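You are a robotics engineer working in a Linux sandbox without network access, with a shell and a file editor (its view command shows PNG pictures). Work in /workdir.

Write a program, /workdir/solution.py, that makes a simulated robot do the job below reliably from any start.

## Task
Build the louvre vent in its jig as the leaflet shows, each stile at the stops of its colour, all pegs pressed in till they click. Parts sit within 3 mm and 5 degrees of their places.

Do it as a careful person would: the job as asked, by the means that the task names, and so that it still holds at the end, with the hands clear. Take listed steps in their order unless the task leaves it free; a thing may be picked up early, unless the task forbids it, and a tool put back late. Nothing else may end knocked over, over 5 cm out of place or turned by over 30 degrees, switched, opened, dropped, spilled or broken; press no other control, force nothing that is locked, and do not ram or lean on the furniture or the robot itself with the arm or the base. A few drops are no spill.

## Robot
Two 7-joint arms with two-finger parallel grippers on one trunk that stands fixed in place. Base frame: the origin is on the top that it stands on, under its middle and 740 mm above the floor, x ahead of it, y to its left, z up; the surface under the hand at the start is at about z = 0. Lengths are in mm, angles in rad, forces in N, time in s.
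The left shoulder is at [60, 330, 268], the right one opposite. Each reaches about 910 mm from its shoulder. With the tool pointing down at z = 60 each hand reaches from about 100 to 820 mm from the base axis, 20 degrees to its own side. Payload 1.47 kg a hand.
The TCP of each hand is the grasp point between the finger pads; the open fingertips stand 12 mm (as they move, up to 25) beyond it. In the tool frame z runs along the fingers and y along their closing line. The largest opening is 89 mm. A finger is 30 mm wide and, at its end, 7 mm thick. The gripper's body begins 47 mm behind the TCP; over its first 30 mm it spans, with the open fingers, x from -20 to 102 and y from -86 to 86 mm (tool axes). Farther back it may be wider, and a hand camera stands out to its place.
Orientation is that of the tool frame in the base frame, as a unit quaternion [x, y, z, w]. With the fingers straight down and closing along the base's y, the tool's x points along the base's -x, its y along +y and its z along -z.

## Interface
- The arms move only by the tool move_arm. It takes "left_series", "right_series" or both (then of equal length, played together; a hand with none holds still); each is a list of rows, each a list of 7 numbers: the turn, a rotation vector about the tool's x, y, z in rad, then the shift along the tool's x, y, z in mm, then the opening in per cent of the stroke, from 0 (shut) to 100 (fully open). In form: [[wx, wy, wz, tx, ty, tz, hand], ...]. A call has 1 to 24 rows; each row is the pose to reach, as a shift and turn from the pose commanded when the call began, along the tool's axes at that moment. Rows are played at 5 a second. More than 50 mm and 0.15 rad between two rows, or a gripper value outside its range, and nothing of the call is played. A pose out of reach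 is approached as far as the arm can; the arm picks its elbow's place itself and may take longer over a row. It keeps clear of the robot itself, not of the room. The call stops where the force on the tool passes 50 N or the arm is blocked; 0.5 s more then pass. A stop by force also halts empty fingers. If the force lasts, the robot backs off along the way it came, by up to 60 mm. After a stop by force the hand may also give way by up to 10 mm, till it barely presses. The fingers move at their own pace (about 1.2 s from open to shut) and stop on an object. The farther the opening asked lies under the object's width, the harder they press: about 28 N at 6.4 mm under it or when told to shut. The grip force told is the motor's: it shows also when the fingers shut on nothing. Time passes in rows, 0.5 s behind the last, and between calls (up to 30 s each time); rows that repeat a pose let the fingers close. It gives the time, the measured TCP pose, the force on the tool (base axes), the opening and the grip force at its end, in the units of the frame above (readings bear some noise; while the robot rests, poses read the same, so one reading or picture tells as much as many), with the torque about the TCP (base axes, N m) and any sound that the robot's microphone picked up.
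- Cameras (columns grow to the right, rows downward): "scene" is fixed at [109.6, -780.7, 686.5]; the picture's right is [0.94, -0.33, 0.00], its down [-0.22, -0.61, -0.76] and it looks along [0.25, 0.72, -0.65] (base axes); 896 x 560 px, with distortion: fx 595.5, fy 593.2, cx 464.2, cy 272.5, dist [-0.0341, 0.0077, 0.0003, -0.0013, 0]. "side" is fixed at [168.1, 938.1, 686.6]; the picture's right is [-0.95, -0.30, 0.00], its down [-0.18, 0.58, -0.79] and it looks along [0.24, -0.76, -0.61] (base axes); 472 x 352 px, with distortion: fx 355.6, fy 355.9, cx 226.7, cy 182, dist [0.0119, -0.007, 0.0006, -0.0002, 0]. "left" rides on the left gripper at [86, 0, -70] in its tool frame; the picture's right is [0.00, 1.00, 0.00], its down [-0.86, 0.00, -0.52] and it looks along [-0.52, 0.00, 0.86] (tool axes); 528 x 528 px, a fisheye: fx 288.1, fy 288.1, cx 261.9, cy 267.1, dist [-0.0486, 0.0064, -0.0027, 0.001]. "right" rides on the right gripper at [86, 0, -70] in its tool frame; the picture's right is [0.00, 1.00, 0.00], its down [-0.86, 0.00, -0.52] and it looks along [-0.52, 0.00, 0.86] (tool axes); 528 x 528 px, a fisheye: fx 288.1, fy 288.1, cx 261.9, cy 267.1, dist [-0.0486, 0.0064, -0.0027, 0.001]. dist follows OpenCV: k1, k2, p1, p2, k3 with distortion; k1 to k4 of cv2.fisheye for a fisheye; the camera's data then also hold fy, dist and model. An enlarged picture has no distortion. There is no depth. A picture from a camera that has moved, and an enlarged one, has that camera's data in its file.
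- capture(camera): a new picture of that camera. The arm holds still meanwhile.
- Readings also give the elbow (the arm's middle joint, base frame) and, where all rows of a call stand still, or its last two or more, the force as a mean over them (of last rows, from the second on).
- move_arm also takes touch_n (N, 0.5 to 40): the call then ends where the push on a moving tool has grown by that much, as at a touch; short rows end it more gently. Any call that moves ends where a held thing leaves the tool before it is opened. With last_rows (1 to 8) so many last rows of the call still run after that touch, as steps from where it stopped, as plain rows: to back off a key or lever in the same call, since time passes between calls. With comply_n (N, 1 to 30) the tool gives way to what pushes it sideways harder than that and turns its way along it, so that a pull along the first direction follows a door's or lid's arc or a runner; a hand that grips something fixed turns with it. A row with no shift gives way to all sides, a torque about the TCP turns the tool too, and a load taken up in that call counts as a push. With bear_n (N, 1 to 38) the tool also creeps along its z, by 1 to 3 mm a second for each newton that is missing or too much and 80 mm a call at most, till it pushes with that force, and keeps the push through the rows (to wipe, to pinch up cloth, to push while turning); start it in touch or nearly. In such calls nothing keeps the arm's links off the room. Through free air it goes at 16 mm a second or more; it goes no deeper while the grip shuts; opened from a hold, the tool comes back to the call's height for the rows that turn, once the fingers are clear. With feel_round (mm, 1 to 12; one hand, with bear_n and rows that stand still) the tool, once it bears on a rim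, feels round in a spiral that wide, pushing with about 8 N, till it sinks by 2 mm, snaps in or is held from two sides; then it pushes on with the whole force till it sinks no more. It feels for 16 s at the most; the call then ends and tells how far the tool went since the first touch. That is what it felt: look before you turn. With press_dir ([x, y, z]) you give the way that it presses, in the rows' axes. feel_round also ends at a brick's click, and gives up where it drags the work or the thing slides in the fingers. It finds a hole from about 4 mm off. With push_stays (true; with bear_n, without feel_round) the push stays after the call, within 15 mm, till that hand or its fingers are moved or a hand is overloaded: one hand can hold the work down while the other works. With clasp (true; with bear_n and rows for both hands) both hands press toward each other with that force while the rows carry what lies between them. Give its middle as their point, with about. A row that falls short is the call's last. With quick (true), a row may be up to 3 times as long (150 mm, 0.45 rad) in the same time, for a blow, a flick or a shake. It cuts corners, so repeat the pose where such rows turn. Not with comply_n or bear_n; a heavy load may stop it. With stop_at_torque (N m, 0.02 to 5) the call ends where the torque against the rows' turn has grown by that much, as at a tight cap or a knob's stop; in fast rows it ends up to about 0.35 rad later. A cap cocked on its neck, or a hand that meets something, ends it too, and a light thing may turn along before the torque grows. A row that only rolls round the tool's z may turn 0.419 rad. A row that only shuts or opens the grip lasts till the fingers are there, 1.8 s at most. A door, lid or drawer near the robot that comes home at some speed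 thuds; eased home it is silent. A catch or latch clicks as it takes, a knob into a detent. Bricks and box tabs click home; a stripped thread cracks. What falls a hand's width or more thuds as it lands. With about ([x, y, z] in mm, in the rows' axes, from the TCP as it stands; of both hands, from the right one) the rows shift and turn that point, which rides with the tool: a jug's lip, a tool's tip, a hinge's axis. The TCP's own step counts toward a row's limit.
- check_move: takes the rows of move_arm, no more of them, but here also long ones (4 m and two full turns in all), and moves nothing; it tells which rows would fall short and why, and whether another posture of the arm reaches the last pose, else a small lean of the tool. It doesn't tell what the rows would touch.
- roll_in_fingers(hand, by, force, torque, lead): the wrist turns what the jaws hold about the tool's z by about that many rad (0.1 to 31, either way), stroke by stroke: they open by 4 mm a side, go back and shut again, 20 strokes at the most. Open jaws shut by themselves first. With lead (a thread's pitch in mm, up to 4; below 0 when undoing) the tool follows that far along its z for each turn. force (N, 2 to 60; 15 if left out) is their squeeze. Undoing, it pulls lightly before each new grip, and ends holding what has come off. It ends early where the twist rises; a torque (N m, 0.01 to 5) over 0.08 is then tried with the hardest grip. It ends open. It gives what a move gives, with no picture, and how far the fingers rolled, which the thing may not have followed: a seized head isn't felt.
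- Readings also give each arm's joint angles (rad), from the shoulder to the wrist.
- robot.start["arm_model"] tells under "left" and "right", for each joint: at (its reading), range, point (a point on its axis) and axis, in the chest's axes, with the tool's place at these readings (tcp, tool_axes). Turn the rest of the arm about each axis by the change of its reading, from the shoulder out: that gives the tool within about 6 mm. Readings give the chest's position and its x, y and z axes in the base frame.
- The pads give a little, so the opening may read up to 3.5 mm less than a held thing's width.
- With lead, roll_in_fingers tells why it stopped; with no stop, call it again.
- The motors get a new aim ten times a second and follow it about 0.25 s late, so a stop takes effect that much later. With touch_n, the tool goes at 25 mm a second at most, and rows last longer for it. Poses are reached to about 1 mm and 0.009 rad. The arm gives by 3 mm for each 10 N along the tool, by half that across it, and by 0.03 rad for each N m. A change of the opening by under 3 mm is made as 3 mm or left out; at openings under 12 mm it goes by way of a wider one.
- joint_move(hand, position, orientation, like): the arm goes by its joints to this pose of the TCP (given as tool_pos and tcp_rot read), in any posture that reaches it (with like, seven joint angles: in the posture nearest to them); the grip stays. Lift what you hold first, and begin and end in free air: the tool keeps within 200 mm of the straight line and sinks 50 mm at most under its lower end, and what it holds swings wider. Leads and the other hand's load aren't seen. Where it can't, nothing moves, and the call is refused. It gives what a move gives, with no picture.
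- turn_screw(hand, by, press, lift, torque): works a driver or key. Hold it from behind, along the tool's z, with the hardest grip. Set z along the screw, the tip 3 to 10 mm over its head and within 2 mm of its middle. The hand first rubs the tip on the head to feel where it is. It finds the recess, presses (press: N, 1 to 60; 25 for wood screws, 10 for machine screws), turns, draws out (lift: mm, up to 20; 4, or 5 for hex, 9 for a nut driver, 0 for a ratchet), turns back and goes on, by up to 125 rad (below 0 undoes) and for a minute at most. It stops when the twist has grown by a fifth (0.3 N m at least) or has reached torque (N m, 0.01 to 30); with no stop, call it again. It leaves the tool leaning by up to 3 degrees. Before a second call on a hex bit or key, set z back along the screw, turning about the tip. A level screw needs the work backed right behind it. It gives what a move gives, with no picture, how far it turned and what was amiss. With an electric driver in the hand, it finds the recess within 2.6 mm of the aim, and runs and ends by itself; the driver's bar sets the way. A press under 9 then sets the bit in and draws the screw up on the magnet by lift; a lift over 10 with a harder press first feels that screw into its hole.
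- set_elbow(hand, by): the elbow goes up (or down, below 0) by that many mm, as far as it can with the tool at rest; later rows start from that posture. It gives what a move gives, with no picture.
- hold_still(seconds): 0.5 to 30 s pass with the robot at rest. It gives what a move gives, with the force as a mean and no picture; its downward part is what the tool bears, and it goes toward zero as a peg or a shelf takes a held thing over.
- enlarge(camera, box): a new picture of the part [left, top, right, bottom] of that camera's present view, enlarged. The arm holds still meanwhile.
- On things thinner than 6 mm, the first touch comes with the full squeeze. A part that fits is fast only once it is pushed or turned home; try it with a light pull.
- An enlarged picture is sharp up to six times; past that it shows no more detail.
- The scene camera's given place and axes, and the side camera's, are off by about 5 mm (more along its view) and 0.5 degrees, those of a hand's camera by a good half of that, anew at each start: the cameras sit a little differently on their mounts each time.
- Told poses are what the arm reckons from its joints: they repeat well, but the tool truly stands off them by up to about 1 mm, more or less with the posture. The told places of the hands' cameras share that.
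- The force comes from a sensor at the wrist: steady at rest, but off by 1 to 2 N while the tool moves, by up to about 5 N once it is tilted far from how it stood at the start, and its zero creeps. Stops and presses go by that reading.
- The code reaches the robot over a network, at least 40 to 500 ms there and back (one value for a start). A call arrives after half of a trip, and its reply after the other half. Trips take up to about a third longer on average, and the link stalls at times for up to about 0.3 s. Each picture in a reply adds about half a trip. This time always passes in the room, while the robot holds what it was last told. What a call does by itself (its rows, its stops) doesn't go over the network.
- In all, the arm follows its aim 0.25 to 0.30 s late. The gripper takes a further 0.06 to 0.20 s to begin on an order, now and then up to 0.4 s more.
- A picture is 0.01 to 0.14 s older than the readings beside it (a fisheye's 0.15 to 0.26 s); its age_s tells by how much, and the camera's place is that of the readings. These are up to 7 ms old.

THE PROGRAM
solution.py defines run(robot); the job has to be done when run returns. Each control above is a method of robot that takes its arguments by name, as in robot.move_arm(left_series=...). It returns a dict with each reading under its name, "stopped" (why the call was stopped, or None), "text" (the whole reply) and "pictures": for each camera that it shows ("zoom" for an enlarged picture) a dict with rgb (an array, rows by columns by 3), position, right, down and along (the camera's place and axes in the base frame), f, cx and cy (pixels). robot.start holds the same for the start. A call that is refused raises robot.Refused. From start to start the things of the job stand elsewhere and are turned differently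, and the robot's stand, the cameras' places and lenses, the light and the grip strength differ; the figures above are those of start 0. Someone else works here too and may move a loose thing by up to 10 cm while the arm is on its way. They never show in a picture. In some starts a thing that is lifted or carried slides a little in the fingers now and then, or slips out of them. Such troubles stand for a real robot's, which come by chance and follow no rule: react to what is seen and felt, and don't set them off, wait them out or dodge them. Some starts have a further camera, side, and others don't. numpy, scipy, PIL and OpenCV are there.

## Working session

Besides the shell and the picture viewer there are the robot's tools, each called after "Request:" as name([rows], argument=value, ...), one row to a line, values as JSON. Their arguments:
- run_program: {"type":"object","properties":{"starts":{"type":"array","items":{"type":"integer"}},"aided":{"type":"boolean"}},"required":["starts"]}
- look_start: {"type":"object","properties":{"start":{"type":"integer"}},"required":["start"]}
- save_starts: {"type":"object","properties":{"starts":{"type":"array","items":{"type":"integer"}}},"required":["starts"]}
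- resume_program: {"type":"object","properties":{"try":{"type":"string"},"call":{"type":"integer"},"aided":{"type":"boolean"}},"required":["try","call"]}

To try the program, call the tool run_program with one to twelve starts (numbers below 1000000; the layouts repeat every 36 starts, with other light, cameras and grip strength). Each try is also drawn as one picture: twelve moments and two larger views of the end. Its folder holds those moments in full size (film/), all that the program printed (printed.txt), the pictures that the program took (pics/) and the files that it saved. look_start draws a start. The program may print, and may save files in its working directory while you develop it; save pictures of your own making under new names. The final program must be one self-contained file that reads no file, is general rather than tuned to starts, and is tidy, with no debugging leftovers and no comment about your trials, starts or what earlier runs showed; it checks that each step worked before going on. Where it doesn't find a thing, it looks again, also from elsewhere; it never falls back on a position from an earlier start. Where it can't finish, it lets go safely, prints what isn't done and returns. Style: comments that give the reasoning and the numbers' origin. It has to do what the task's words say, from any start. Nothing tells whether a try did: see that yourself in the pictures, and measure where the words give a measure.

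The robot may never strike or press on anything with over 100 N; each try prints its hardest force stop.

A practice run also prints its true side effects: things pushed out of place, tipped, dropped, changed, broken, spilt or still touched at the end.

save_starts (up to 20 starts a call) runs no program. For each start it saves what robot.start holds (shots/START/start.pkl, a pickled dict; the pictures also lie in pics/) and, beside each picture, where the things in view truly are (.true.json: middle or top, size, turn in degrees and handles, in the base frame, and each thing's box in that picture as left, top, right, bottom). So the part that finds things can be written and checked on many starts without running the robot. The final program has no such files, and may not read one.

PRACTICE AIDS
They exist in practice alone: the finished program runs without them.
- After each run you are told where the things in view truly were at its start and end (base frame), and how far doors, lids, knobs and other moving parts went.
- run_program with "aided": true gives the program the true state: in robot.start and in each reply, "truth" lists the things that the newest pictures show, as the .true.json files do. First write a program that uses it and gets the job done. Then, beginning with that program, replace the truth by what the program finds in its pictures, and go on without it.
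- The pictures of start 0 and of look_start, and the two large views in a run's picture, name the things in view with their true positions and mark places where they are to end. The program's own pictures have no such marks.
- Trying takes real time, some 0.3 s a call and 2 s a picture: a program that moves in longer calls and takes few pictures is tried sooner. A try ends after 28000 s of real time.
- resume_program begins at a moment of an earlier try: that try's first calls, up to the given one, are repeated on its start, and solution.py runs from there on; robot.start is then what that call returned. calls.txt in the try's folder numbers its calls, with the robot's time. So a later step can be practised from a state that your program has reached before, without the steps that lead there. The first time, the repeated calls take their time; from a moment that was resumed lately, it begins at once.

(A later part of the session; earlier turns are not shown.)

```bash
cd /workdir; cat src/a_head.py src/b0_shape.py src/c_vision.py
```

```text
"""Builds the louvre vent in its jig."""
import contextlib
import functools
import itertools
from collections import Counter, namedtuple

import cv2
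import numpy as np
from scipy import ndimage, optimize
from scipy.spatial.transform import Rotation

# ---------------------------------------------------------------------------------------------
# Poses: 4 x 4 matrices in mm, in the base frame unless said otherwise
# ---------------------------------------------------------------------------------------------

EX, EY, EZ = np.eye(3)


def pose(position=(0, 0, 0), rotation=np.eye(3)):
    matrix = np.eye(4)
    matrix[:3, :3] = rotation
    matrix[:3, 3] = position
    return matrix


def shift(x=0.0, y=0.0, z=0.0):
    return pose((x, y, z))


def turn(axis, angle=1.0):
    return pose(rotation=cv2.Rodrigues(np.asarray(axis, float) * angle)[0])


def flat(x, y, z, yaw):
    return shift(x, y, z) @ turn(EZ, yaw)


def inv(matrix):
    return np.linalg.inv(matrix)


def apply(matrix, points):
    return np.asarray(points, float) @ matrix[:3, :3].T + matrix[:3, 3]


def rotvec(matrix):
    return Rotation.from_matrix(matrix[:3, :3]).as_rotvec()


def from_six(six):
    """The pose of a rotation vector and a shift, in the order of a row of move_arm."""
    return shift(*six[3:]) @ turn(six[:3])


def to_six(matrix):
    return np.r_[rotvec(matrix), matrix[:3, 3]]


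def yaw_of(matrix):
    return np.arctan2(matrix[1, 0], matrix[0, 0])


def wrap(angle):
    return (angle + np.pi) % (2 * np.pi) - np.pi


def unit(vector):
    return vector / np.maximum(np.linalg.norm(vector, axis=-1, keepdims=True), 1e-9)


def apart(a, b):
    return np.linalg.norm(a[:3, 3] - b[:3, 3])


def angle_apart(a, b):
    return np.linalg.norm(rotvec(inv(a) @ b))


DOWN = turn(EY, np.pi)          # the tool with its fingers down and its camera toward -x
HALF_TURN = turn(EZ, np.pi)


class Trouble(Exception):
    """A step did not work."""


class Stuck(Exception):
    """There is nothing left to try."""


class Gone(Trouble):
    """A thing was moved, or it fell. That is no fault of the arm or the grip that was chosen."""


# ---------------------------------------------------------------------------------------------
# The shapes of the kit and of the hand. Sizes were measured in enlarged pictures of them.
# ---------------------------------------------------------------------------------------------

def box(x0, x1, y0, y1, z0, z1):
    """A box as its middle's pose and its half sizes."""
    low, high = np.array([x0, y0, z0], float), np.array([x1, y1, z1], float)
    return pose((low + high) / 2), np.abs(high - low) / 2


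def lattice(one_box, pitch):
    middle, half = one_box
    axes = [np.linspace(-size, size, int(np.ceil(2 * size / pitch)) + 1) for size in half]
    return apply(middle, np.stack(np.meshgrid(*axes), -1).reshape(-1, 3))


def distances(points, boxes):
    """How far each point is from the nearest of the boxes; below 0 inside one."""
    nearest = np.full(len(points), np.inf)
    for middle, half in boxes:
        out = np.abs(apply(inv(middle), points)) - half
        nearest = np.minimum(nearest, np.linalg.norm(np.maximum(out, 0), axis=1) + np.minimum(out.max(1), 0))
    return nearest


class Shape:
    """A rigid thing: points along its edges, patches of known colour and the boxes it fills."""

    axis = EX       # its long direction

    def __init__(self, name, symmetric=False):
        self.name = name
        self.symmetric = symmetric      # the same after half a turn about its z
        self.points, self.tangents = np.zeros((0, 3)), np.zeros((0, 3))
        self.patches, self.boxes = [], []

    def add(self, points, tangents):
        self.points = np.vstack([self.points, points])
        self.tangents = np.vstack([self.tangents, np.broadcast_to(tangents, points.shape)])

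    def line(self, start, end, pitch=3.0):
        start, end = np.array(start, float), np.array(end, float)
        count = max(2, round(np.linalg.norm(end - start) / pitch))
        self.add(start + np.outer((np.arange(count) + 0.5) / count, end - start), unit(end - start))

    def rectangle(self, x0, x1, y0, y1, z, pitch=3.0):
        corners = [(x0, y0, z), (x1, y0, z), (x1, y1, z), (x0, y1, z)]
        for start, end in zip(corners, corners[1:] + corners[:1]):
            self.line(start, end, pitch)

    def ring(self, x, y, z, radius, count=20):
        angles = np.arange(count) * 2 * np.pi / count
        out = np.c_[np.cos(angles), np.sin(angles), 0 * angles]
        self.add((x, y, z) + radius * out, np.cross(EZ, out))

    def hole(self, x, y, z, radius):
        self.ring(x, y, z, radius)
        self.patch("dark", x - 1, x + 1, y - 1, y + 1, z)

    def cuboid(self, x0, x1, y0, y1, z0, z1):
        self.rectangle(x0, x1, y0, y1, z0)
        self.rectangle(x0, x1, y0, y1, z1)
        for x, y in itertools.product((x0, x1), (y0, y1)):
            self.line((x, y, z0), (x, y, z1))
        self.solid(x0, x1, y0, y1, z0, z1)

    def patch(self, colour, x0, x1, y0, y1, z):
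        self.patches.append((colour, lattice(box(x0, x1, y0, y1, z, z), 14)))

    def flanks(self, colour, x, y, z0, z1):
        """Patches on both long sides. They show when the thing has fallen over."""
        self.patches += [(colour, lattice(box(-x, x, side, side, z0, z1), 14)) for side in (-y, y)]

    def solid(self, x0, x1, y0, y1, z0, z1):
        self.boxes.append(box(x0, x1, y0, y1, z0, z1))

    def solids(self, place, grow=0.0):
        return [(place @ middle, half + grow) for middle, half in self.boxes]

    def body(self, pitch):
        return np.vstack([lattice(one, pitch) for one in self.boxes])

    def lowest(self, place):
        return apply(place, self.body(1e4))[:, 2].min()

    def skin(self):
        """Points all over its surface, to measure distances from."""
        points = self.body(4.0 if self.radius < 170 else 10.0)
        return points[distances(points, self.boxes) > -0.01]

    def radius(self):
        return np.linalg.norm(self.body(1e4), axis=1).max()

    def middle(self):
        corners = self.body(1e4)
        return (corners.min(0) + corners.max(0)) / 2

    def edges(self, eye):
        """The edge points, with their tangents, that an eye sees (all in the shape's frame)."""
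        # The boxes are shrunk a little, or each would hide its own edges.
        shown = ~hidden(self.points, eye, self.solids(np.eye(4), -0.25))
        return self.points[shown], self.tangents[shown]


class Peg(Shape):
    """A round thing along z, from (z, radius) pairs. Its outline depends on where the eye is."""

    axis = EZ

    def __init__(self, name, profile, rims, colour):
        super().__init__(name, symmetric=True)
        self.profile = np.array(profile, float)
        self.length, self.width = self.profile[-1, 0], 2 * self.profile[:, 1].max()
        self.rims = rims
        for (z0, r0), (z1, r1) in zip(profile, profile[1:]):
            if z1 > z0:
                radius = 0.85 * max(r0, r1)     # a square post that the round one nearly covers
                self.solid(-radius, radius, -radius, radius, z0, z1)
                heights = np.arange(z0 + 2, z1 - 1, 3.0)
                if len(heights) > 2:
                    self.patches.append((colour, np.outer(heights, EZ)))

    def lowest(self, place):
        return place[2, 3] + (self.profile @ (place[2, 2], -np.hypot(*place[2, :2]))).min()

    def edges(self, eye):
        outline = Shape(self.name)
        bearing, distance = np.arctan2(eye[1], eye[0]), max(np.hypot(eye[0], eye[1]), 1e-6)
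        for (z0, r0), (z1, r1) in zip(self.profile, self.profile[1:]):
            if z1 > z0:
                # Sight lines graze a cone where its radius, carried on to the eye's level, is
                # the eye's distance from the axis times the cosine of the angle round it.
                cosine = (r0 + (r1 - r0) * (eye[2] - z0) / (z1 - z0)) / distance
                for side in (-1, 1) if abs(cosine) < 1 else ():
                    angle = bearing + side * np.arccos(cosine)
                    out = np.array([np.cos(angle), np.sin(angle), 0])
                    outline.line(r0 * out + z0 * EZ, r1 * out + z1 * EZ, 1.0)
        for z, radius in self.profile[self.rims]:
            outline.ring(0, 0, z, radius, round(5 * radius))
        rays = outline.points[:, None] + unit(eye - outline.points)[:, None] * np.arange(0.5, 50)[:, None]
        radii = np.interp(rays[..., 2], *self.profile.T, left=0, right=0)
        shown = ~(np.hypot(rays[..., 0], rays[..., 1]) < radii - 0.2).any(1)
        return outline.points[shown], outline.tangents[shown]


# The jig's frame is the frame of the whole job: its origin is on the bench under the middle of
# the plate, x points from the red stops to the blue ones, z up.
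PLATE = 12.0                    # the plate's thickness
FRAME_TOP = PLATE + 40          # the top of stiles and rails in the jig
STILE_X, RAIL_Y = 91.0, 117.0   # middles of the stiles and the rails; the corner holes are there
BUTTON_Y = 54.0                 # the button pegs' holes, along a stile
GROOVE_PITCH, GROOVE_MOUTH = 36.0, 19.0     # a groove's mouth lies that far beyond its pitch mark
GROOVE_WIDTH, GROOVE_LENGTH = 8.9, 49.5     # the grooves slant by 45 degrees
BLOCK_TOP, BLOCK_FLOOR = 20.0, 8.0          # the peg block's top and the floor of its holes
LEAFLET_FOOT = 190.0                        # how far the leaflet's foot plate reaches back
BLOCK_HOLES = (-51.0, -17.0, 17.0, 51.0)    # along it; wide ones at y = 18, narrow ones at -18


def make_jig():
    jig = Shape("jig")
    jig.rectangle(-125, 125, -152, 152, PLATE)
    jig.solid(-125, 125, -152, 152, 0, PLATE)
    for a in (-1, 1):
        jig.ring(116 * a, 0, PLATE, 3.75)
        jig.ring(0, 142 * a, PLATE, 3.75)
        for b in (-1, 1):
            jig.patch("blue" if a > 0 else "red", 113 * a, 118 * a, 68 * b, 112 * b, PLATE + 10)
            for x0, x1, y0, y1, height in ((107.5, 123.5, 60, 120, 10), (50, 110, 132.5, 150.2, 10),
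                                           (55, 74.5, 65 - 5 * b, 79 - 5 * b, 6)):
                for inset, z in ((0, 0), (0, height - 2.5), (2.5, height)):     # chamfered stops
                    corners = (a * (x0 + inset), a * (x1 - inset), b * (y0 + inset), b * (y1 - inset))
                    jig.rectangle(*corners, PLATE + z, 4.0)
                    if z:
                        jig.solid(*corners, PLATE, PLATE + z)
    return jig


def make_stile(colour, grooved):
    """x along it, the way the grooves rise; grooved is the sign of y on the grooves' side."""
    stile = Shape(colour + " stile")
    stile.rectangle(-101.5, 101.5, -16, 16, 40)
    stile.rectangle(-132, 132, -16, 16, 0)
    stile.solid(-101.5, 101.5, -16, 16, 0, 40)
    stile.solid(-132, 132, -16, 16, 0, 20)
    stile.rectangle(-30, 30, -2 * grooved, -12 * grooved, 40)
    stile.patch(colour, -25, 25, -6 * grooved, -8 * grooved, 40)
    stile.flanks("brown", 110, 16, 4, 14)
    for a in (-1, 1):
        stile.rectangle(101.5 * a, 132 * a, -16, 16, 20)
        stile.hole(BUTTON_Y * a, 0, 40, 3.55)
        stile.hole(RAIL_Y * a, 0, 20, 5.15)
        stile.patch("brown", 66 * a, 96 * a, -10 * grooved, 2 * grooved, 40)
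        for b in (-16, 16):
            stile.line((132 * a, b, 0), (132 * a, b, 20))
            stile.line((101.5 * a, b, 20), (101.5 * a, b, 40))
    down, across = unit(np.array([[-1.0, 0, -1], [1, 0, -1]]))
    for k in range(-2, 3):
        mouth = np.array([k * GROOVE_PITCH + GROOVE_MOUTH, 16 * grooved, 40])
        lips = [mouth + a * GROOVE_WIDTH / 2 ** 0.5 * EX for a in (-1, 1)]
        ends = [mouth + GROOVE_LENGTH * down + a * GROOVE_WIDTH / 2 * across for a in (-1, 1)]
        floor = -8 * grooved * EY
        stile.line(lips[0] + floor, lips[1] + floor, 2)
        for lip, end in zip(lips, ends):
            stile.line(lip, lip + floor, 2)
            stile.line(lip, end, 4)
    return stile


def make_rail():
    rail = Shape("rail", symmetric=True)
    rail.cuboid(-107, 107, -15, 15, 20, 40)
    rail.cuboid(-74.6, 74.6, -15, 15, 0, 20)
    # The two halves are of one piece: no edge runs between them.
    real = (rail.points[:, 2] != 20) | (np.abs(rail.points[:, 0]) > 74.5)
    rail.points, rail.tangents = rail.points[real], rail.tangents[real]
    rail.flanks("brown", 68, 15, 6, 26)
    for a in (-1, 1):
        rail.hole(STILE_X * a, 0, 40, 5.15)
        rail.patch("brown", 5 * a, 78 * a, -8, 8, 40)
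    return rail


def make_bead():
    bead = Shape("cover bead", symmetric=True)
    bead.cuboid(-100, 100, -16, 16, 0, 12)
    bead.patch("brown", -40, 40, -9, 9, 12)
    for a in (-1, 1):
        bead.hole(BUTTON_Y * a, 0, 12, 3.8)
        bead.patch("brown", 66 * a, 94 * a, -9, 9, 12)
    return bead


class Slat(Shape):
    """x along it, y through it, z across its width, from its middle. Its edges are rounded."""

    HALF, ROUNDING = np.array([82.0, 4, 22]), 1.0

    def __init__(self):
        super().__init__("slat", symmetric=True)
        self.cuboid(-82, 82, -4, 4, -22, 22)
        for x in (-82, 82):     # seen edge-on, only its ends tell where it is along and across
            self.line((x, -2.5, 22), (x, 2.5, 22), 0.25)
        for x in (-52, 0, 52):
            self.patch("pale", x - 24, x + 24, 0, 0, 22)
        self.flanks("pale", 74, 4, -15, 9)

    def edges(self, eye):
        # A rounded edge shows where the sight line grazes it, or at its middle between two
        # faces that are both in sight.
        points, tangents = super().edges(eye)
        out = np.sign(points) * (np.abs(points) > self.HALF - 1e-6)
        facing = out * (eye - points)
        grazing = np.abs(facing).sum(1, keepdims=True) - np.abs(facing)
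        normals = unit(out * np.where((facing < 0).any(1, keepdims=True), grazing, 1))
        return points + self.ROUNDING * (normals - out), tangents


def make_block():
    block = Shape("peg block")
    block.cuboid(-69, 69, -36, 36, 0, BLOCK_TOP)
    block.patch("tan", -60, 60, -30, -8, BLOCK_TOP)
    for x in BLOCK_HOLES:
        block.ring(x, -18, BLOCK_TOP, 4.1)
        block.ring(x, 18, BLOCK_TOP, 5.7)
    return block


def make_leaflet():
    """From the middle of its lower edge, x toward its back: an A3 board that leans by 30 degrees."""
    leaflet, lean = Shape("leaflet"), turn(EY, np.pi / 6)
    leaflet.line((0, -210, 0), (0, 210, 0), 6.0)
    for y in (-210, 210):
        leaflet.line((0, y, 0), apply(lean, (0, y, 297)), 4.0)
        leaflet.patch("bench", -8, 8, y * 1.06, y * 1.12, 0)
        leaflet.patch("white", 8, 14, y * 0.8, y * 0.94, 0)
    leaflet.patch("white", 5, 5, -180, 180, 0)
    leaflet.patch("bench", -8, -8, -180, 180, 0)
    middle, half = box(0, 8, -210, 210, 0, 297)
    leaflet.boxes.append((lean @ middle, half))
    leaflet.solid(0, LEAFLET_FOOT, -210, 210, 0, 4)
    leaflet.solid(100, LEAFLET_FOOT, -140, 140, 0, 160)     # its prop
    return leaflet


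JIG, RAIL, BEAD, SLAT, BLOCK = make_jig(), make_rail(), make_bead(), Slat(), make_block()
LEAFLET = make_leaflet()
RACK = Shape("rack")                        # x along the slats that stand in it
RACK.solid(-45, 45, -78, 78, 0, 22)
POST = Shape("post")                        # an arm's foot, or the camera's pole between them
POST.solid(-62, 62, -45, 45, 0, 340)
POST.solid(-45, 45, -62, 62, 0, 340)
RED_STILE, BLUE_STILE = make_stile("red", 1), make_stile("blue", -1)
CORNER_PEG = Peg("corner peg", [(0, 3.5), (4, 5), (53, 5), (54, 4.2)], [0, 3], "pale")
BUTTON_PEG = Peg("button peg", [(0, 2.25), (4.3, 3.3), (26, 3.3), (26, 8), (35.6, 8), (38.4, 5.1)],
                 [0, 3, 4, 5], "black")

PEG_THROUGH = {CORNER_PEG: 20.0, BUTTON_PEG: 12.0}     # how deep a peg is in when it meets the stile,
PEG_DEPTH = {CORNER_PEG: 36.0, BUTTON_PEG: 26.0}       # and once it has clicked; the last 11 mm are tight

CAMERA_AT = np.array([86.0, 0, -70])        # a hand camera in the tool's frame
FISHEYE_RIM = 1.02                          # beyond this radius, in focal lengths, all is black
FULL_GAP = 88.8


def fingertip(gap):
    """How far the fingertips stand beyond the TCP: they swing on 55 mm links, from 12 when open."""
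    return np.sqrt(55 ** 2 - (35.5 - (FULL_GAP - gap) / 2) ** 2) - 30


def hand_boxes(gap):
    """The hand in the tool's frame: fingers (the first four boxes), links, body, camera, wrist."""
    tip, half = fingertip(gap), gap / 2
    boxes = [box(-15, 15, a * half, a * (half + 7), tip - 38, tip) for a in (-1, 1)]
    boxes += [box(-10, 10, a * half, a * (half + 14), tip - 50, tip - 11) for a in (-1, 1)]
    boxes += [box(-20, 20, a * half, a * (half + 26), -47, tip - 38) for a in (-1, 1)]
    reach = max(half + 42, 58)
    return boxes + [box(-22, 22, -reach, reach, -77, -46), box(-42, 42, -62, 62, -160, -68),
                    box(38, 104, -23, 23, -122, -45), box(-72, -39, -30, 30, -150, -78),
                    box(-55, 55, -55, 55, -300, -160)]


def finger_corners(gap):
    return np.vstack([lattice(one, 1e4) for one in hand_boxes(gap)[:2]])

# ---------------------------------------------------------------------------------------------
# Measuring: a shape's edges are drawn into a picture and pulled onto the edges seen there
# ---------------------------------------------------------------------------------------------

class View:
    """A picture from a hand camera, with the camera's pose put right by its calibration."""

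    def __init__(self, picture, world, mount, blockers, tint):
        self.rgb = np.asarray(picture["rgb"], np.float32)
        # Edges are sought in a log-like scale, so that they count alike in light and in shade.
        self.log = np.log(self.rgb + 25)
        axes = np.array([picture["right"], picture["down"], picture["along"]], float).T
        left, _, right = np.linalg.svd(axes)
        self.told = pose(picture["position"], left @ right)
        self.frame = world @ self.told @ mount
        self.focal = np.array([picture["f"], picture.get("fy") or picture["f"]], float)
        self.centre = np.array([picture["cx"], picture["cy"]], float)
        self.fisheye = picture["dist"] if picture.get("model") == "fisheye" else None
        self.blockers, self.tint = list(blockers), tint

    @property
    def eye(self):
        return self.frame[:3, 3]

    def bend(self, angle):
        return angle * np.polyval([*self.fisheye[::-1], 1], angle ** 2)

    def project(self, local):
        """Pixels of points given in the camera's own frame."""
        if self.fisheye is None:
            plane = local[..., :2] / np.maximum(local[..., 2:], 1e-3)
        else:
            off = np.maximum(np.hypot(local[..., 0], local[..., 1]), 1e-9)
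            angle = np.minimum(np.arctan2(off, local[..., 2]), 1.5)
            plane = local[..., :2] * (self.bend(angle) / off)[..., None]
        return plane * self.focal + self.centre

    def pixels(self, points):
        return self.project(apply(inv(self.frame), points))

    def inside(self, pixels, margin=3):
        height, width = self.rgb.shape[:2]
        within = ((pixels >= margin) & (pixels < (width - margin, height - margin))).all(-1)
        if self.fisheye is not None:
            within &= np.linalg.norm((pixels - self.centre) / self.focal, axis=-1) < FISHEYE_RIM
        return within

    def sees(self, points):
        """Which points lie in the picture and are not behind the robot's own hand."""
        return self.inside(self.pixels(points)) & ~hidden(points, self.eye, self.blockers)

    def brightness(self, points):
        return self.sample(self.rgb, self.pixels(points)).mean(-1)

    def sample(self, image, pixels):
        grid = pixels.reshape(len(pixels), -1, 2).astype(np.float32)
        values = cv2.remap(image, grid, None, cv2.INTER_LINEAR, borderMode=cv2.BORDER_REPLICATE)
        return values.reshape(*pixels.shape[:-1], -1)


def hidden(points, eye, boxes):
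    """Which points have one of the boxes (pose, half sizes) between them and the eye."""
    behind = np.zeros(points.shape[:-1], bool)
    for box, half in boxes:
        start, end = apply(inv(box), points), apply(inv(box), eye)
        way = end - start
        way[np.abs(way) < 1e-9] = 1e-9
        low, high = (-half - start) / way, (half - start) / way
        enter, leave = np.minimum(low, high).max(-1), np.maximum(low, high).min(-1)
        behind |= (enter < leave) & (leave > 0) & (enter < 1)
    return behind


def edge_candidates(view, pixels, tangents, reach):
    """For each pixel, the three strongest edges across its tangent: offsets and strengths."""
    normals = tangents[:, ::-1] * (1, -1)
    across = np.arange(-np.ceil(reach) - 3, np.ceil(reach) + 3.1, 0.5)
    grid = (pixels[:, None, None] + across[None, :, None, None] * normals[:, None, None]
            + np.arange(-2, 2.1)[None, None, :, None] * tangents[:, None, None])
    profile = view.sample(view.log, grid).mean(2)
    slope = np.linalg.norm(ndimage.gaussian_filter1d(profile, 1.6, axis=1, order=1), axis=2) * 2
    before, here, after = slope[:, 4:-6], slope[:, 5:-5], slope[:, 6:-4]
    peaks = np.where((here >= before) & (here > after), here, 0)
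    offsets = across[5:-5] + 0.25 * (before - after) / np.minimum(before - 2 * here + after, -1e-9)
    best = np.argsort(-peaks, axis=1)[:, :3]
    peaks = np.take_along_axis(peaks, best, 1)
    offsets = np.where(peaks > 0, np.take_along_axis(offsets, best, 1), 0)
    # Wood grain and noise stay under 0.02 a pixel; true edges mostly reach 0.06 and more.
    return normals, offsets, peaks ** 2 / (peaks ** 2 + 0.04 ** 2)


def drawn_edges(view, shape, place, others):
    """The shape's edge points that the view shows: the points, their pixels and tangents."""
    points, tangents = shape.edges(apply(inv(place), view.eye))
    world = apply(place, points)
    pixels = view.pixels(world)
    along = view.pixels(apply(place, points + 0.1 * tangents)) - pixels
    scale = view.focal[0] / np.linalg.norm(world - view.eye, axis=1)
    keep = (view.sees(world) & ~hidden(world, view.eye, others)
            & (np.linalg.norm(along, axis=1) > 0.03 * scale))
    return points[keep], pixels[keep], unit(along[keep]), scale[keep], np.abs(tangents[keep] @ shape.axis) > 0.9


def fit(views, shape, guess, spread, reach=3.0, others=()):
    """Pose of a shape, and the share of its visible edges that were found (0 to 1).

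    spread is how far the pose may be off the guess (three turns and three shifts in the shape's
    axes), reach how far from the drawn edges to look (mm). The pull narrows round by round, so
    that a strong edge nearby draws the shape in at first, but does not bias the result.
    """
    spread = np.maximum(np.asarray(spread, float), 1e-6)
    steps = np.array([1e-4] * 3 + [1e-2] * 3)
    six = np.zeros(6)
    for narrow in (1.0, 0.5, 0.2, 0.0):
        found, lengthwise = [], []
        for view in views:
            points, pixels, tangents, scale, along = drawn_edges(view, shape, guess @ from_six(six), others)
            if len(points):
                lengthwise.append(along)
                width = np.maximum(0.6 * reach * narrow * scale, 0.9)
                normals, offsets, strengths = edge_candidates(view, pixels, tangents, 2.5 * width.max())
                levels = (pixels * normals).sum(1)[:, None] + offsets
                found.append((view, points, normals, levels, strengths, width[:, None]))
        if sum(len(entry[1]) for entry in found) < 12:
            return guess, 0.0
        for _ in range(5):
            matrix, vector, marks = np.diag(spread ** -2.0), -six / spread ** 2, []
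            places = [guess @ from_six(six + step) for step in (0 * six, *np.diag(steps))]
            for view, points, normals, levels, strengths, width in found:
                back = inv(view.frame)
                drawn = np.array([(view.project(apply(back @ place, points)) * normals).sum(1)
                                  for place in places])
                slopes = (drawn[1:] - drawn[0]).T / steps
                misses = levels - drawn[0][:, None]
                pulls = strengths * np.exp(-0.5 * (misses / width) ** 2)
                miss = np.take_along_axis(misses, pulls.argmax(1)[:, None], 1)[:, 0]
                weight = pulls.max(1) / width[:, 0] ** 2
                matrix += slopes.T @ (slopes * weight[:, None])
                vector += slopes.T @ (miss * weight)
                marks.append(pulls.max(1))
            six = six + np.linalg.solve(matrix, vector)
    # A bar that has slid along itself still has its long edges, so its cross edges count as much.
    marks, lengthwise = np.concatenate(marks), np.concatenate(lengthwise)
    groups = [group for group in (marks[lengthwise], marks[~lengthwise]) if len(group) > 5]
    return guess @ from_six(six), np.mean([group.mean() for group in groups])


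def best_fit(views, shape, guesses, spread, reach, others=(), enough=0.8):
    """The best fit from several guesses. The earlier ones are likelier, so a later one has to be
    clearly better, and is not even tried once a fit is good enough."""
    best = None
    for guess in guesses:
        result = fit(views, shape, guess, spread, reach, others)
        if best is None or result[1] > best[1] + 0.03:
            best = result
        if best[1] > enough:
            break
    return best
```

```bash
cd /workdir; cat src/d_find.py src/e_arm.py
```

```text
# ---------------------------------------------------------------------------------------------
# Finding: a picture is laid flat at the height of a part's top, and searched for that top
# ---------------------------------------------------------------------------------------------

def bench_tint(rgb):
    """The bench's colour in a picture from above it: that of the darker third of the middle."""
    pixels = np.asarray(rgb, float)[40:280, 100:430].reshape(-1, 3)
    return np.median(pixels[pixels.sum(1) <= np.percentile(pixels.sum(1), 35)], axis=0)


def ramp(values, zero, one):
    return np.clip((values - zero) / (one - zero), 0, 1)


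def upward(place):
    """Which of a thing's own axes, with its sign, is nearest to pointing up."""
    k = np.abs(place[2, :3]).argmax()
    return np.eye(3)[k] * np.sign(place[2, k])


class Plan:
    """What a view shows of the level z around a point, as a map of edges and colours."""

    BEARINGS = 12

    def __init__(self, view, centre, radius, z, grain):
        self.z, self.grain, self.eye, self.centre = z, grain, view.eye, np.array([*centre[:2], 0.0])
        ticks = np.arange(-radius, radius, grain)
        self.corner = np.array(centre[:2], float) - radius
        x, y = np.meshgrid(ticks + centre[0], ticks + centre[1], indexing="ij")
        points = np.stack([x, y, 0 * x + z], -1)
        self.seen = view.sees(points)
        fine = view.focal[0] * grain / max(view.eye[2] - z, 50)      # picture pixels to a cell
        self.rgb = view.sample(cv2.GaussianBlur(view.rgb, (0, 0), max(0.4 * fine, 0.3)), view.pixels(points))
        self.colours = self.colour_maps(view.tint)

    def colour_maps(self, tint):
        """How well each cell has each colour. Ratios to the bench's take out the camera's cast."""
        red, green, blue = np.moveaxis(np.log((cv2.GaussianBlur(self.rgb, (0, 0), 0.8) + 2) / tint), -1, 0)
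        warm, yellow, light = red - green, green - blue, (red + green + blue) / 3

        def disc(size):
            return cv2.getStructuringElement(cv2.MORPH_ELLIPSE, (int(size / self.grain) | 1,) * 2)

        floor = np.percentile(light[self.seen], 20) if self.seen.any() else 0
        # The bench's own brightness near each cell: a mean over the cells that are about as dark.
        bench = (self.seen & (np.abs(light - floor) < 0.35)).astype(np.float32)
        total, weight = (cv2.GaussianBlur(values, (0, 0), 20 / self.grain) for values in (light * bench, bench))
        shade = (total + 0.01 * floor) / (weight + 0.01) - light
        maps = {
            "red": ramp(warm, 0.4, 0.6),
            "blue": ramp(yellow, -0.25, -0.45),
            "brown": ramp(warm, 0.09, 0.17) * ramp(warm, 0.6, 0.45) * ramp(yellow, 0.0, 0.08),
            "tan": ramp(warm, 0.13, 0.07) * ramp(yellow, -0.02, 0.05) * ramp(light - floor, 0.2, 0.45),
            "pale": ramp(warm, 0.3, 0.22) * ramp(yellow, 0.04, 0.13) * ramp(light - floor, 0.4, 0.7),
            "white": ramp(yellow, 0.06, 0.0) * ramp(yellow, -0.4, -0.3) * ramp(light - floor, 0.3, 0.6),
            "bench": ramp(light - floor, 0.45, 0.3),
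            "dark": ramp(cv2.morphologyEx(light, cv2.MORPH_BLACKHAT, disc(16)), 0.1, 0.3),
            # A black peg has a highlight along its middle, so its flanks and shadow count for it.
            "black": cv2.dilate(ramp(shade, 0.03, 0.2) * ramp(warm, 0.2, 0.1) * ramp(yellow, -0.45, -0.3), disc(12)),
        }
        return {name: (values * self.seen).astype(np.float32) for name, values in maps.items()}

    def edge_maps(self):
        """For each bearing of an edge's normal, how strong such an edge is in or next to a cell."""
        log = cv2.GaussianBlur(np.log(self.rgb + 25), (0, 0), 0.8)
        dx, dy = np.gradient(log, axis=(0, 1))
        xx, xy, yy = (dx * dx).sum(-1), (dx * dy).sum(-1), (dy * dy).sum(-1)
        inner = ndimage.binary_erosion(self.seen, iterations=3)
        maps = []
        for angle in np.arange(self.BEARINGS) * np.pi / self.BEARINGS:
            power = np.maximum((xx - yy) * np.cos(2 * angle) + 2 * xy * np.sin(2 * angle), 0)
            strength = (power / (power + 0.06 ** 2) * inner).astype(np.float32)
            maps.append(cv2.GaussianBlur(cv2.dilate(strength, np.ones((2, 2))), (0, 0), 0.8))
        return maps

    def cast(self, points, eye):
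        """Where points appear on this level."""
        return eye + (points - eye) * (self.z - eye[2]) / (points - eye)[..., 2:]

    def cells(self, points):
        return np.round((points[..., :2] - self.corner) / self.grain).astype(int)

    def outline(self, shape, place):
        """The shape's edges near this level, as the eye would see them in the middle of the plan:
        where they fall on the level, and the bearings of their normals."""
        points, tangents = shape.edges(apply(inv(place), self.eye - self.centre))
        ends = apply(place, np.array([points, points + tangents]))
        ends = ends[:, (np.abs(ends[0, :, 2] - self.z) < 9.5) & (np.abs(ends[1, :, 2] - ends[0, :, 2]) < 0.8)]
        points, ahead = self.cast(ends[:, ::max(1, ends.shape[1] // 70)], self.eye - self.centre)
        normals = np.arctan2(*(ahead - points).T[1::-1]) + np.pi / 2
        return points, np.round(normals / np.pi * self.BEARINGS).astype(int) % self.BEARINGS

    def patches(self, shape, place):
        """The shape's patches that lie near this level, or would if it were not tilted."""
        above = apply(place, shape.middle)[2] - self.z
        return [(colour, apply(place, spots)) for colour, spots in shape.patches
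                if abs(above + (spots.mean(0) - shape.middle) @ upward(place)) < 12]

    def search(self, shape, rest, yaw_step):
        """Places of a shape that lies as in the pose rest but for x, y and yaw, the likeliest first."""
        patches = [(colour, spots[::1 + len(spots) // 8]) for colour, spots in self.patches(shape, rest)]
        size, pad = len(self.seen), int((shape.radius + 40) / self.grain)
        edges = [np.pad(values, pad) for values in self.edge_maps()]
        colours = {colour: np.pad(self.colours[colour], pad) for colour, _ in patches}

        def mean_over(maps, spots):
            total = np.zeros((size, size), np.float32)
            for values, (i, j) in zip(maps, np.round(spots[:, :2] / self.grain).astype(int) + pad):
                total += values[i:i + size, j:j + size]
            return total / max(len(spots), 1)

        best, best_yaw = np.zeros((size, size), np.float32), np.zeros((size, size))
        upright = shape.symmetric and abs(rest[2, 2]) > 0.9
        for yaw in np.arange(0, np.pi if upright else 2 * np.pi, yaw_step):
            spin = turn(EZ, yaw)
            points, bearings = self.outline(shape, spin @ rest)
            score = mean_over([edges[k] for k in bearings], points)
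            score *= 0.1 + sum(mean_over(itertools.repeat(colours[colour]), apply(spin, spots))
                               for colour, spots in patches) / max(len(patches), 1)
            best_yaw[score > best] = yaw
            best = np.maximum(best, score)
        body = shape.body(2.0)
        while best.max() > 0.12:
            i, j = np.unravel_index(best.argmax(), best.shape)
            place = flat(*(self.corner + self.grain * np.array([i, j])), 0, best_yaw[i, j]) @ rest
            yield place
            for a, b in np.unique(np.vstack([self.cells(apply(place, body)), (i, j)]), axis=0):
                best[max(a - 2, 0):max(a + 3, 0), max(b - 2, 0):max(b + 3, 0)] = 0

    def looks_like(self, shape, place, over=min):
        """How well the patches that are in sight have their colours: the worst of them, 0 to 1."""
        patches, marks = self.patches(shape, place), []
        for colour, spots in patches:
            i, j = np.clip(self.cells(self.cast(spots, self.eye)), 0, len(self.seen) - 1).T
            if self.seen[i, j].mean() > 0.5:
                marks.append(self.colours[colour][i, j][self.seen[i, j]].mean())
        return over(marks) if len(marks) > 0.45 * len(patches) else 0.0


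# ---------------------------------------------------------------------------------------------
# One arm. It takes and gives poses in the jig's frame, once it has been told where that is.
# ---------------------------------------------------------------------------------------------

class Arm:
    WRIST = 220.0       # the wrist lies about this far behind the TCP
    GIVE = np.array([0.15, 0.15, 0.3])      # mm for each newton, along the tool's axes

    def __init__(self, robot, side):
        self.robot, self.side = robot, side
        self.origin, self.mount = np.eye(4), np.eye(4)
        self.clicks = 0
        self.read(robot.start)
        self.aim, self.trust, self.opening = self.told, 1, self.gap
        chest = pose(robot.start["chest position"], np.array(robot.start["chest axes"]).T)
        model = robot.start["arm_model"][side]
        self.told_shoulder = apply(chest, model["point"][1])
        self.sense = float(np.sign(model["axis"][0][2]))        # one arm is the other's mirror image
        picture = robot.start["pictures"][side]
        self.tint = bench_tint(picture["rgb"])
        self.first_view = self.view_of(picture)
        self.camera = inv(self.told) @ self.first_view.told
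        self.load = self.grip = None        # the thing in the fingers, and the tool's pose in it
        self.width = 0.0                    # what the opening read when it was gripped
        self.taken_from = None

    def read(self, reply):
        def reading(name):
            return np.array(reply[f"{self.side}_{name}"], float)

        self.told = pose(reading("tool_pos"), Rotation.from_quat(reading("tcp_rot")).as_matrix())
        self.force, self.gap, self.elbow = reading("force"), float(reading("finger_gap")), reading("elbow")
        self.joints = reading("joint angles")
        self.stopped, self.fell_short = reply["stopped"], "out of reach" in reply["text"]
        self.clicks += any(sound in str(reply.get("heard")) for sound in ("snap", "click"))

    @property
    def tool(self):
        return inv(self.origin) @ self.told

    @property
    def aimed(self):
        return inv(self.origin) @ self.aim

    @property
    def shoulder(self):
        return apply(inv(self.origin), self.told_shoulder)

    def posture(self, tool):
        """The tool's lean, its yaw, the last joint's twist, and the wrist as seen from the shoulder.

        The last joint ends where the camera points back at the shoulder, so the yaw is counted
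        on from the opposite side: a way between two such yaws never passes that end.
        """
        fingers = tool[:3, 2]
        lean = unit(np.cross(-EZ, fingers)) * np.arccos(np.clip(-fingers[2], -1, 1))
        wrist = tool[:3, 3] - self.WRIST * fingers - self.shoulder
        outward = np.arctan2(wrist[1], wrist[0]) - np.pi
        twist = wrap(yaw_of(turn(-lean) @ tool @ DOWN) - outward)
        return lean, outward + twist, twist, wrist

    def strain(self, tool):
        """How awkward a pose is: 0 in the middle of the arm's ranges, infinite well outside."""
        _, _, twist, wrist = self.posture(tool)
        out, far = np.hypot(*wrist[:2]), np.linalg.norm(wrist)
        # check_move finds an upright tool in reach from about 190 to 710 mm off the shoulder.
        if out < 172 or far > 745 or abs(twist) > 2.9:
            return np.inf
        return (max(0, 250 - out) / 30 + max(0, 210 - out) / 10 + max(0, far - 520) / 50
                + max(0, abs(twist) - 2) * 3 + abs(twist) / 10)

    def blend(self, start, end, part):
        """The pose that part of the way (0 to 1) from start to end."""
        (lean0, yaw0), (lean1, yaw1) = self.posture(start)[:2], self.posture(end)[:2]
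        return (pose(start[:3, 3] + part * (end[:3, 3] - start[:3, 3])) @ turn(lean0 + part * (lean1 - lean0))
                @ turn(EZ, yaw0 + part * (yaw1 - yaw0)) @ DOWN)

    def between(self, poses, stride, swing):
        """Poses from the first to the last, by way of the others, at most stride mm and swing rad apart."""
        path = []
        for start, end in zip(poses, poses[1:]):
            (lean0, yaw0), (lean1, yaw1) = self.posture(start)[:2], self.posture(end)[:2]
            angle = np.hypot(np.linalg.norm(lean1 - lean0) * 1.3, yaw1 - yaw0)
            count = int(np.ceil(max(apart(start, end) / stride, angle / swing, 1)))
            path += [self.blend(start, end, (k + 1) / count) for k in range(count)]
        return path

    def rows(self, path):
        rows, last = [], np.zeros(3)
        for tool in path:
            spin, way = np.split(to_six(inv(self.aimed) @ tool), 2)
            # Past half a turn a rotation vector flips, and the arm would read that as turning back.
            last = min(spin, spin - 2 * np.pi * unit(spin), key=lambda vector: np.linalg.norm(vector - last))
            rows.append([*last.tolist(), *way.tolist(), min(100.0, self.opening / FULL_GAP * 100)])
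        return {self.side + "_series": rows}

    def detour(self, start, end):
        """Half way between two poses, but 380 mm from the shoulder: clear of the arm's own foot."""
        hub = self.blend(start, end, 0.5)
        out = hub[:2, 3] - self.shoulder[:2]
        return shift(*(380 * unit(out) - out)) @ hub

    def can_follow(self, poses):
        path = self.between([self.aimed, *poses], 2000, 1.2)
        try:
            return "fall short" not in self.robot.check_move(**self.rows(path))["text"]
        except self.robot.Refused:
            return False

    def reaches(self, poses):
        """Whether the arm gets to the first pose, straight or round about, and on through the others."""
        return self.can_follow(poses) or self.can_follow([self.detour(self.aimed, poses[0]), *poses])

    def move(self, *poses, opening=None, stride=40.0, **how):
        """Go through the poses. False if a touch, a force or the end of its reach stopped the arm."""
        self.opening = self.opening if opening is None else float(opening)
        path = self.between([self.aimed, *poses], stride, 0.12)
        for first in range(0, len(path), 24):
            part = path[first:first + 24]
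            self.read(self.robot.move_arm(**self.rows(part), **how))
            # Rows count from the last aim, which is not told. It is known as long as moves run
            # to their end; after a stop it is guessed from the pose and the force. Each pose
            # reached in free air then refines it: their mean evens out the joints' coarse steps.
            self.aim = self.origin @ part[-1]
            if self.stopped or "bear_n" in how:
                self.aim, self.trust = self.told @ shift(*(-self.GIVE * (self.force @ self.told[:3, :3]))), 0
            elif self.fell_short or (apart(self.aim, self.told) > 4 and np.linalg.norm(self.force) < 6):
                self.fell_short |= apart(self.aim, self.told) > 8
                self.aim, self.trust = self.told, 0
            elif np.linalg.norm(self.force) < 3 and not how:
                self.trust = min(self.trust + 1, 6)
                self.aim = self.aim @ from_six(to_six(inv(self.aim) @ self.told) / self.trust)
            if self.load and self.gap < self.width - 3:
                raise Gone(f"the {self.load.shape.name} slipped out of the fingers")
            if self.stopped or self.fell_short:
                return False
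        return True

    def set_gap(self, opening):
        self.move(self.aimed, opening=opening)

    def raise_elbow(self):
        """Turns of the tool drag the elbow aside and down, until joints come to their ends."""
        wrist = apply(self.told, (0, 0, -self.WRIST)) - self.told_shoulder
        elbow = self.elbow - self.told_shoulder
        if abs(unit(np.cross(EZ, wrist)) @ unit(elbow - unit(wrist) * (unit(wrist) @ elbow))) > 0.35:
            self.read(self.robot.set_elbow(hand=self.side, by=250))

    def sweep(self, *poses, opening=None):
        """A long move. A swinging arm leaves its elbow behind, where it may meet the room, so
        the elbow is raised each time the wrist has gone about half a radian round the shoulder."""
        path, part = self.between([self.aimed, *poses], 40, 0.12), []
        for tool in path:
            part.append(tool)
            start, end = self.posture(self.aimed)[3][:2], self.posture(tool)[3][:2]
            if tool is path[-1] or np.linalg.norm(end - start) > 0.45 * np.linalg.norm(start):
                if not self.move(*part, opening=opening):
                    return
                self.raise_elbow()
                part = []

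    @property
    def wound(self):
        """The upper arm has rolled over. The joints then work near their ends."""
        return abs(self.joints[2]) > 2

    def unwind(self):
        """Bring the joints to the middle of their ranges, with the tool where it is, high up."""
        _, _, twist, wrist = self.posture(self.tool)
        like = [self.sense * float(np.arctan2(wrist[1], wrist[0])), 0, 0, 2.0, 0, 1.5, self.sense * float(twist)]
        self.read(self.robot.joint_move(hand=self.side, position=self.told[:3, 3].tolist(), like=like,
                                        orientation=Rotation.from_matrix(self.told[:3, :3]).as_quat().tolist()))
        self.aim, self.trust = self.told, 0

    def view_of(self, picture):
        fingers = [(self.tool @ middle, half + 1.0) for middle, half in hand_boxes(self.gap)[:8]]
        return View(picture, inv(self.origin), self.mount, fingers, self.tint)

    def look(self, points=None):
        """A new picture; an enlarged one of the points, if some are given."""
        if points is None:
            return self.view_of(self.robot.capture(camera=self.side)["pictures"][self.side])
        pixels = self.first_view.project(apply(inv(self.tool @ self.camera), points))
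        width = self.first_view.rgb.shape[1]
        half = np.clip(np.ptp(pixels, axis=0).max() / 2 + 15, width / 12, width / 3)
        middle = np.clip((pixels.min(0) + pixels.max(0)) / 2, half + 1, width - half - 1)
        frame = np.round(np.r_[middle - half, middle + half]).astype(int).tolist()
        return self.view_of(self.robot.enlarge(camera=self.side, box=frame)["pictures"]["zoom"])
```

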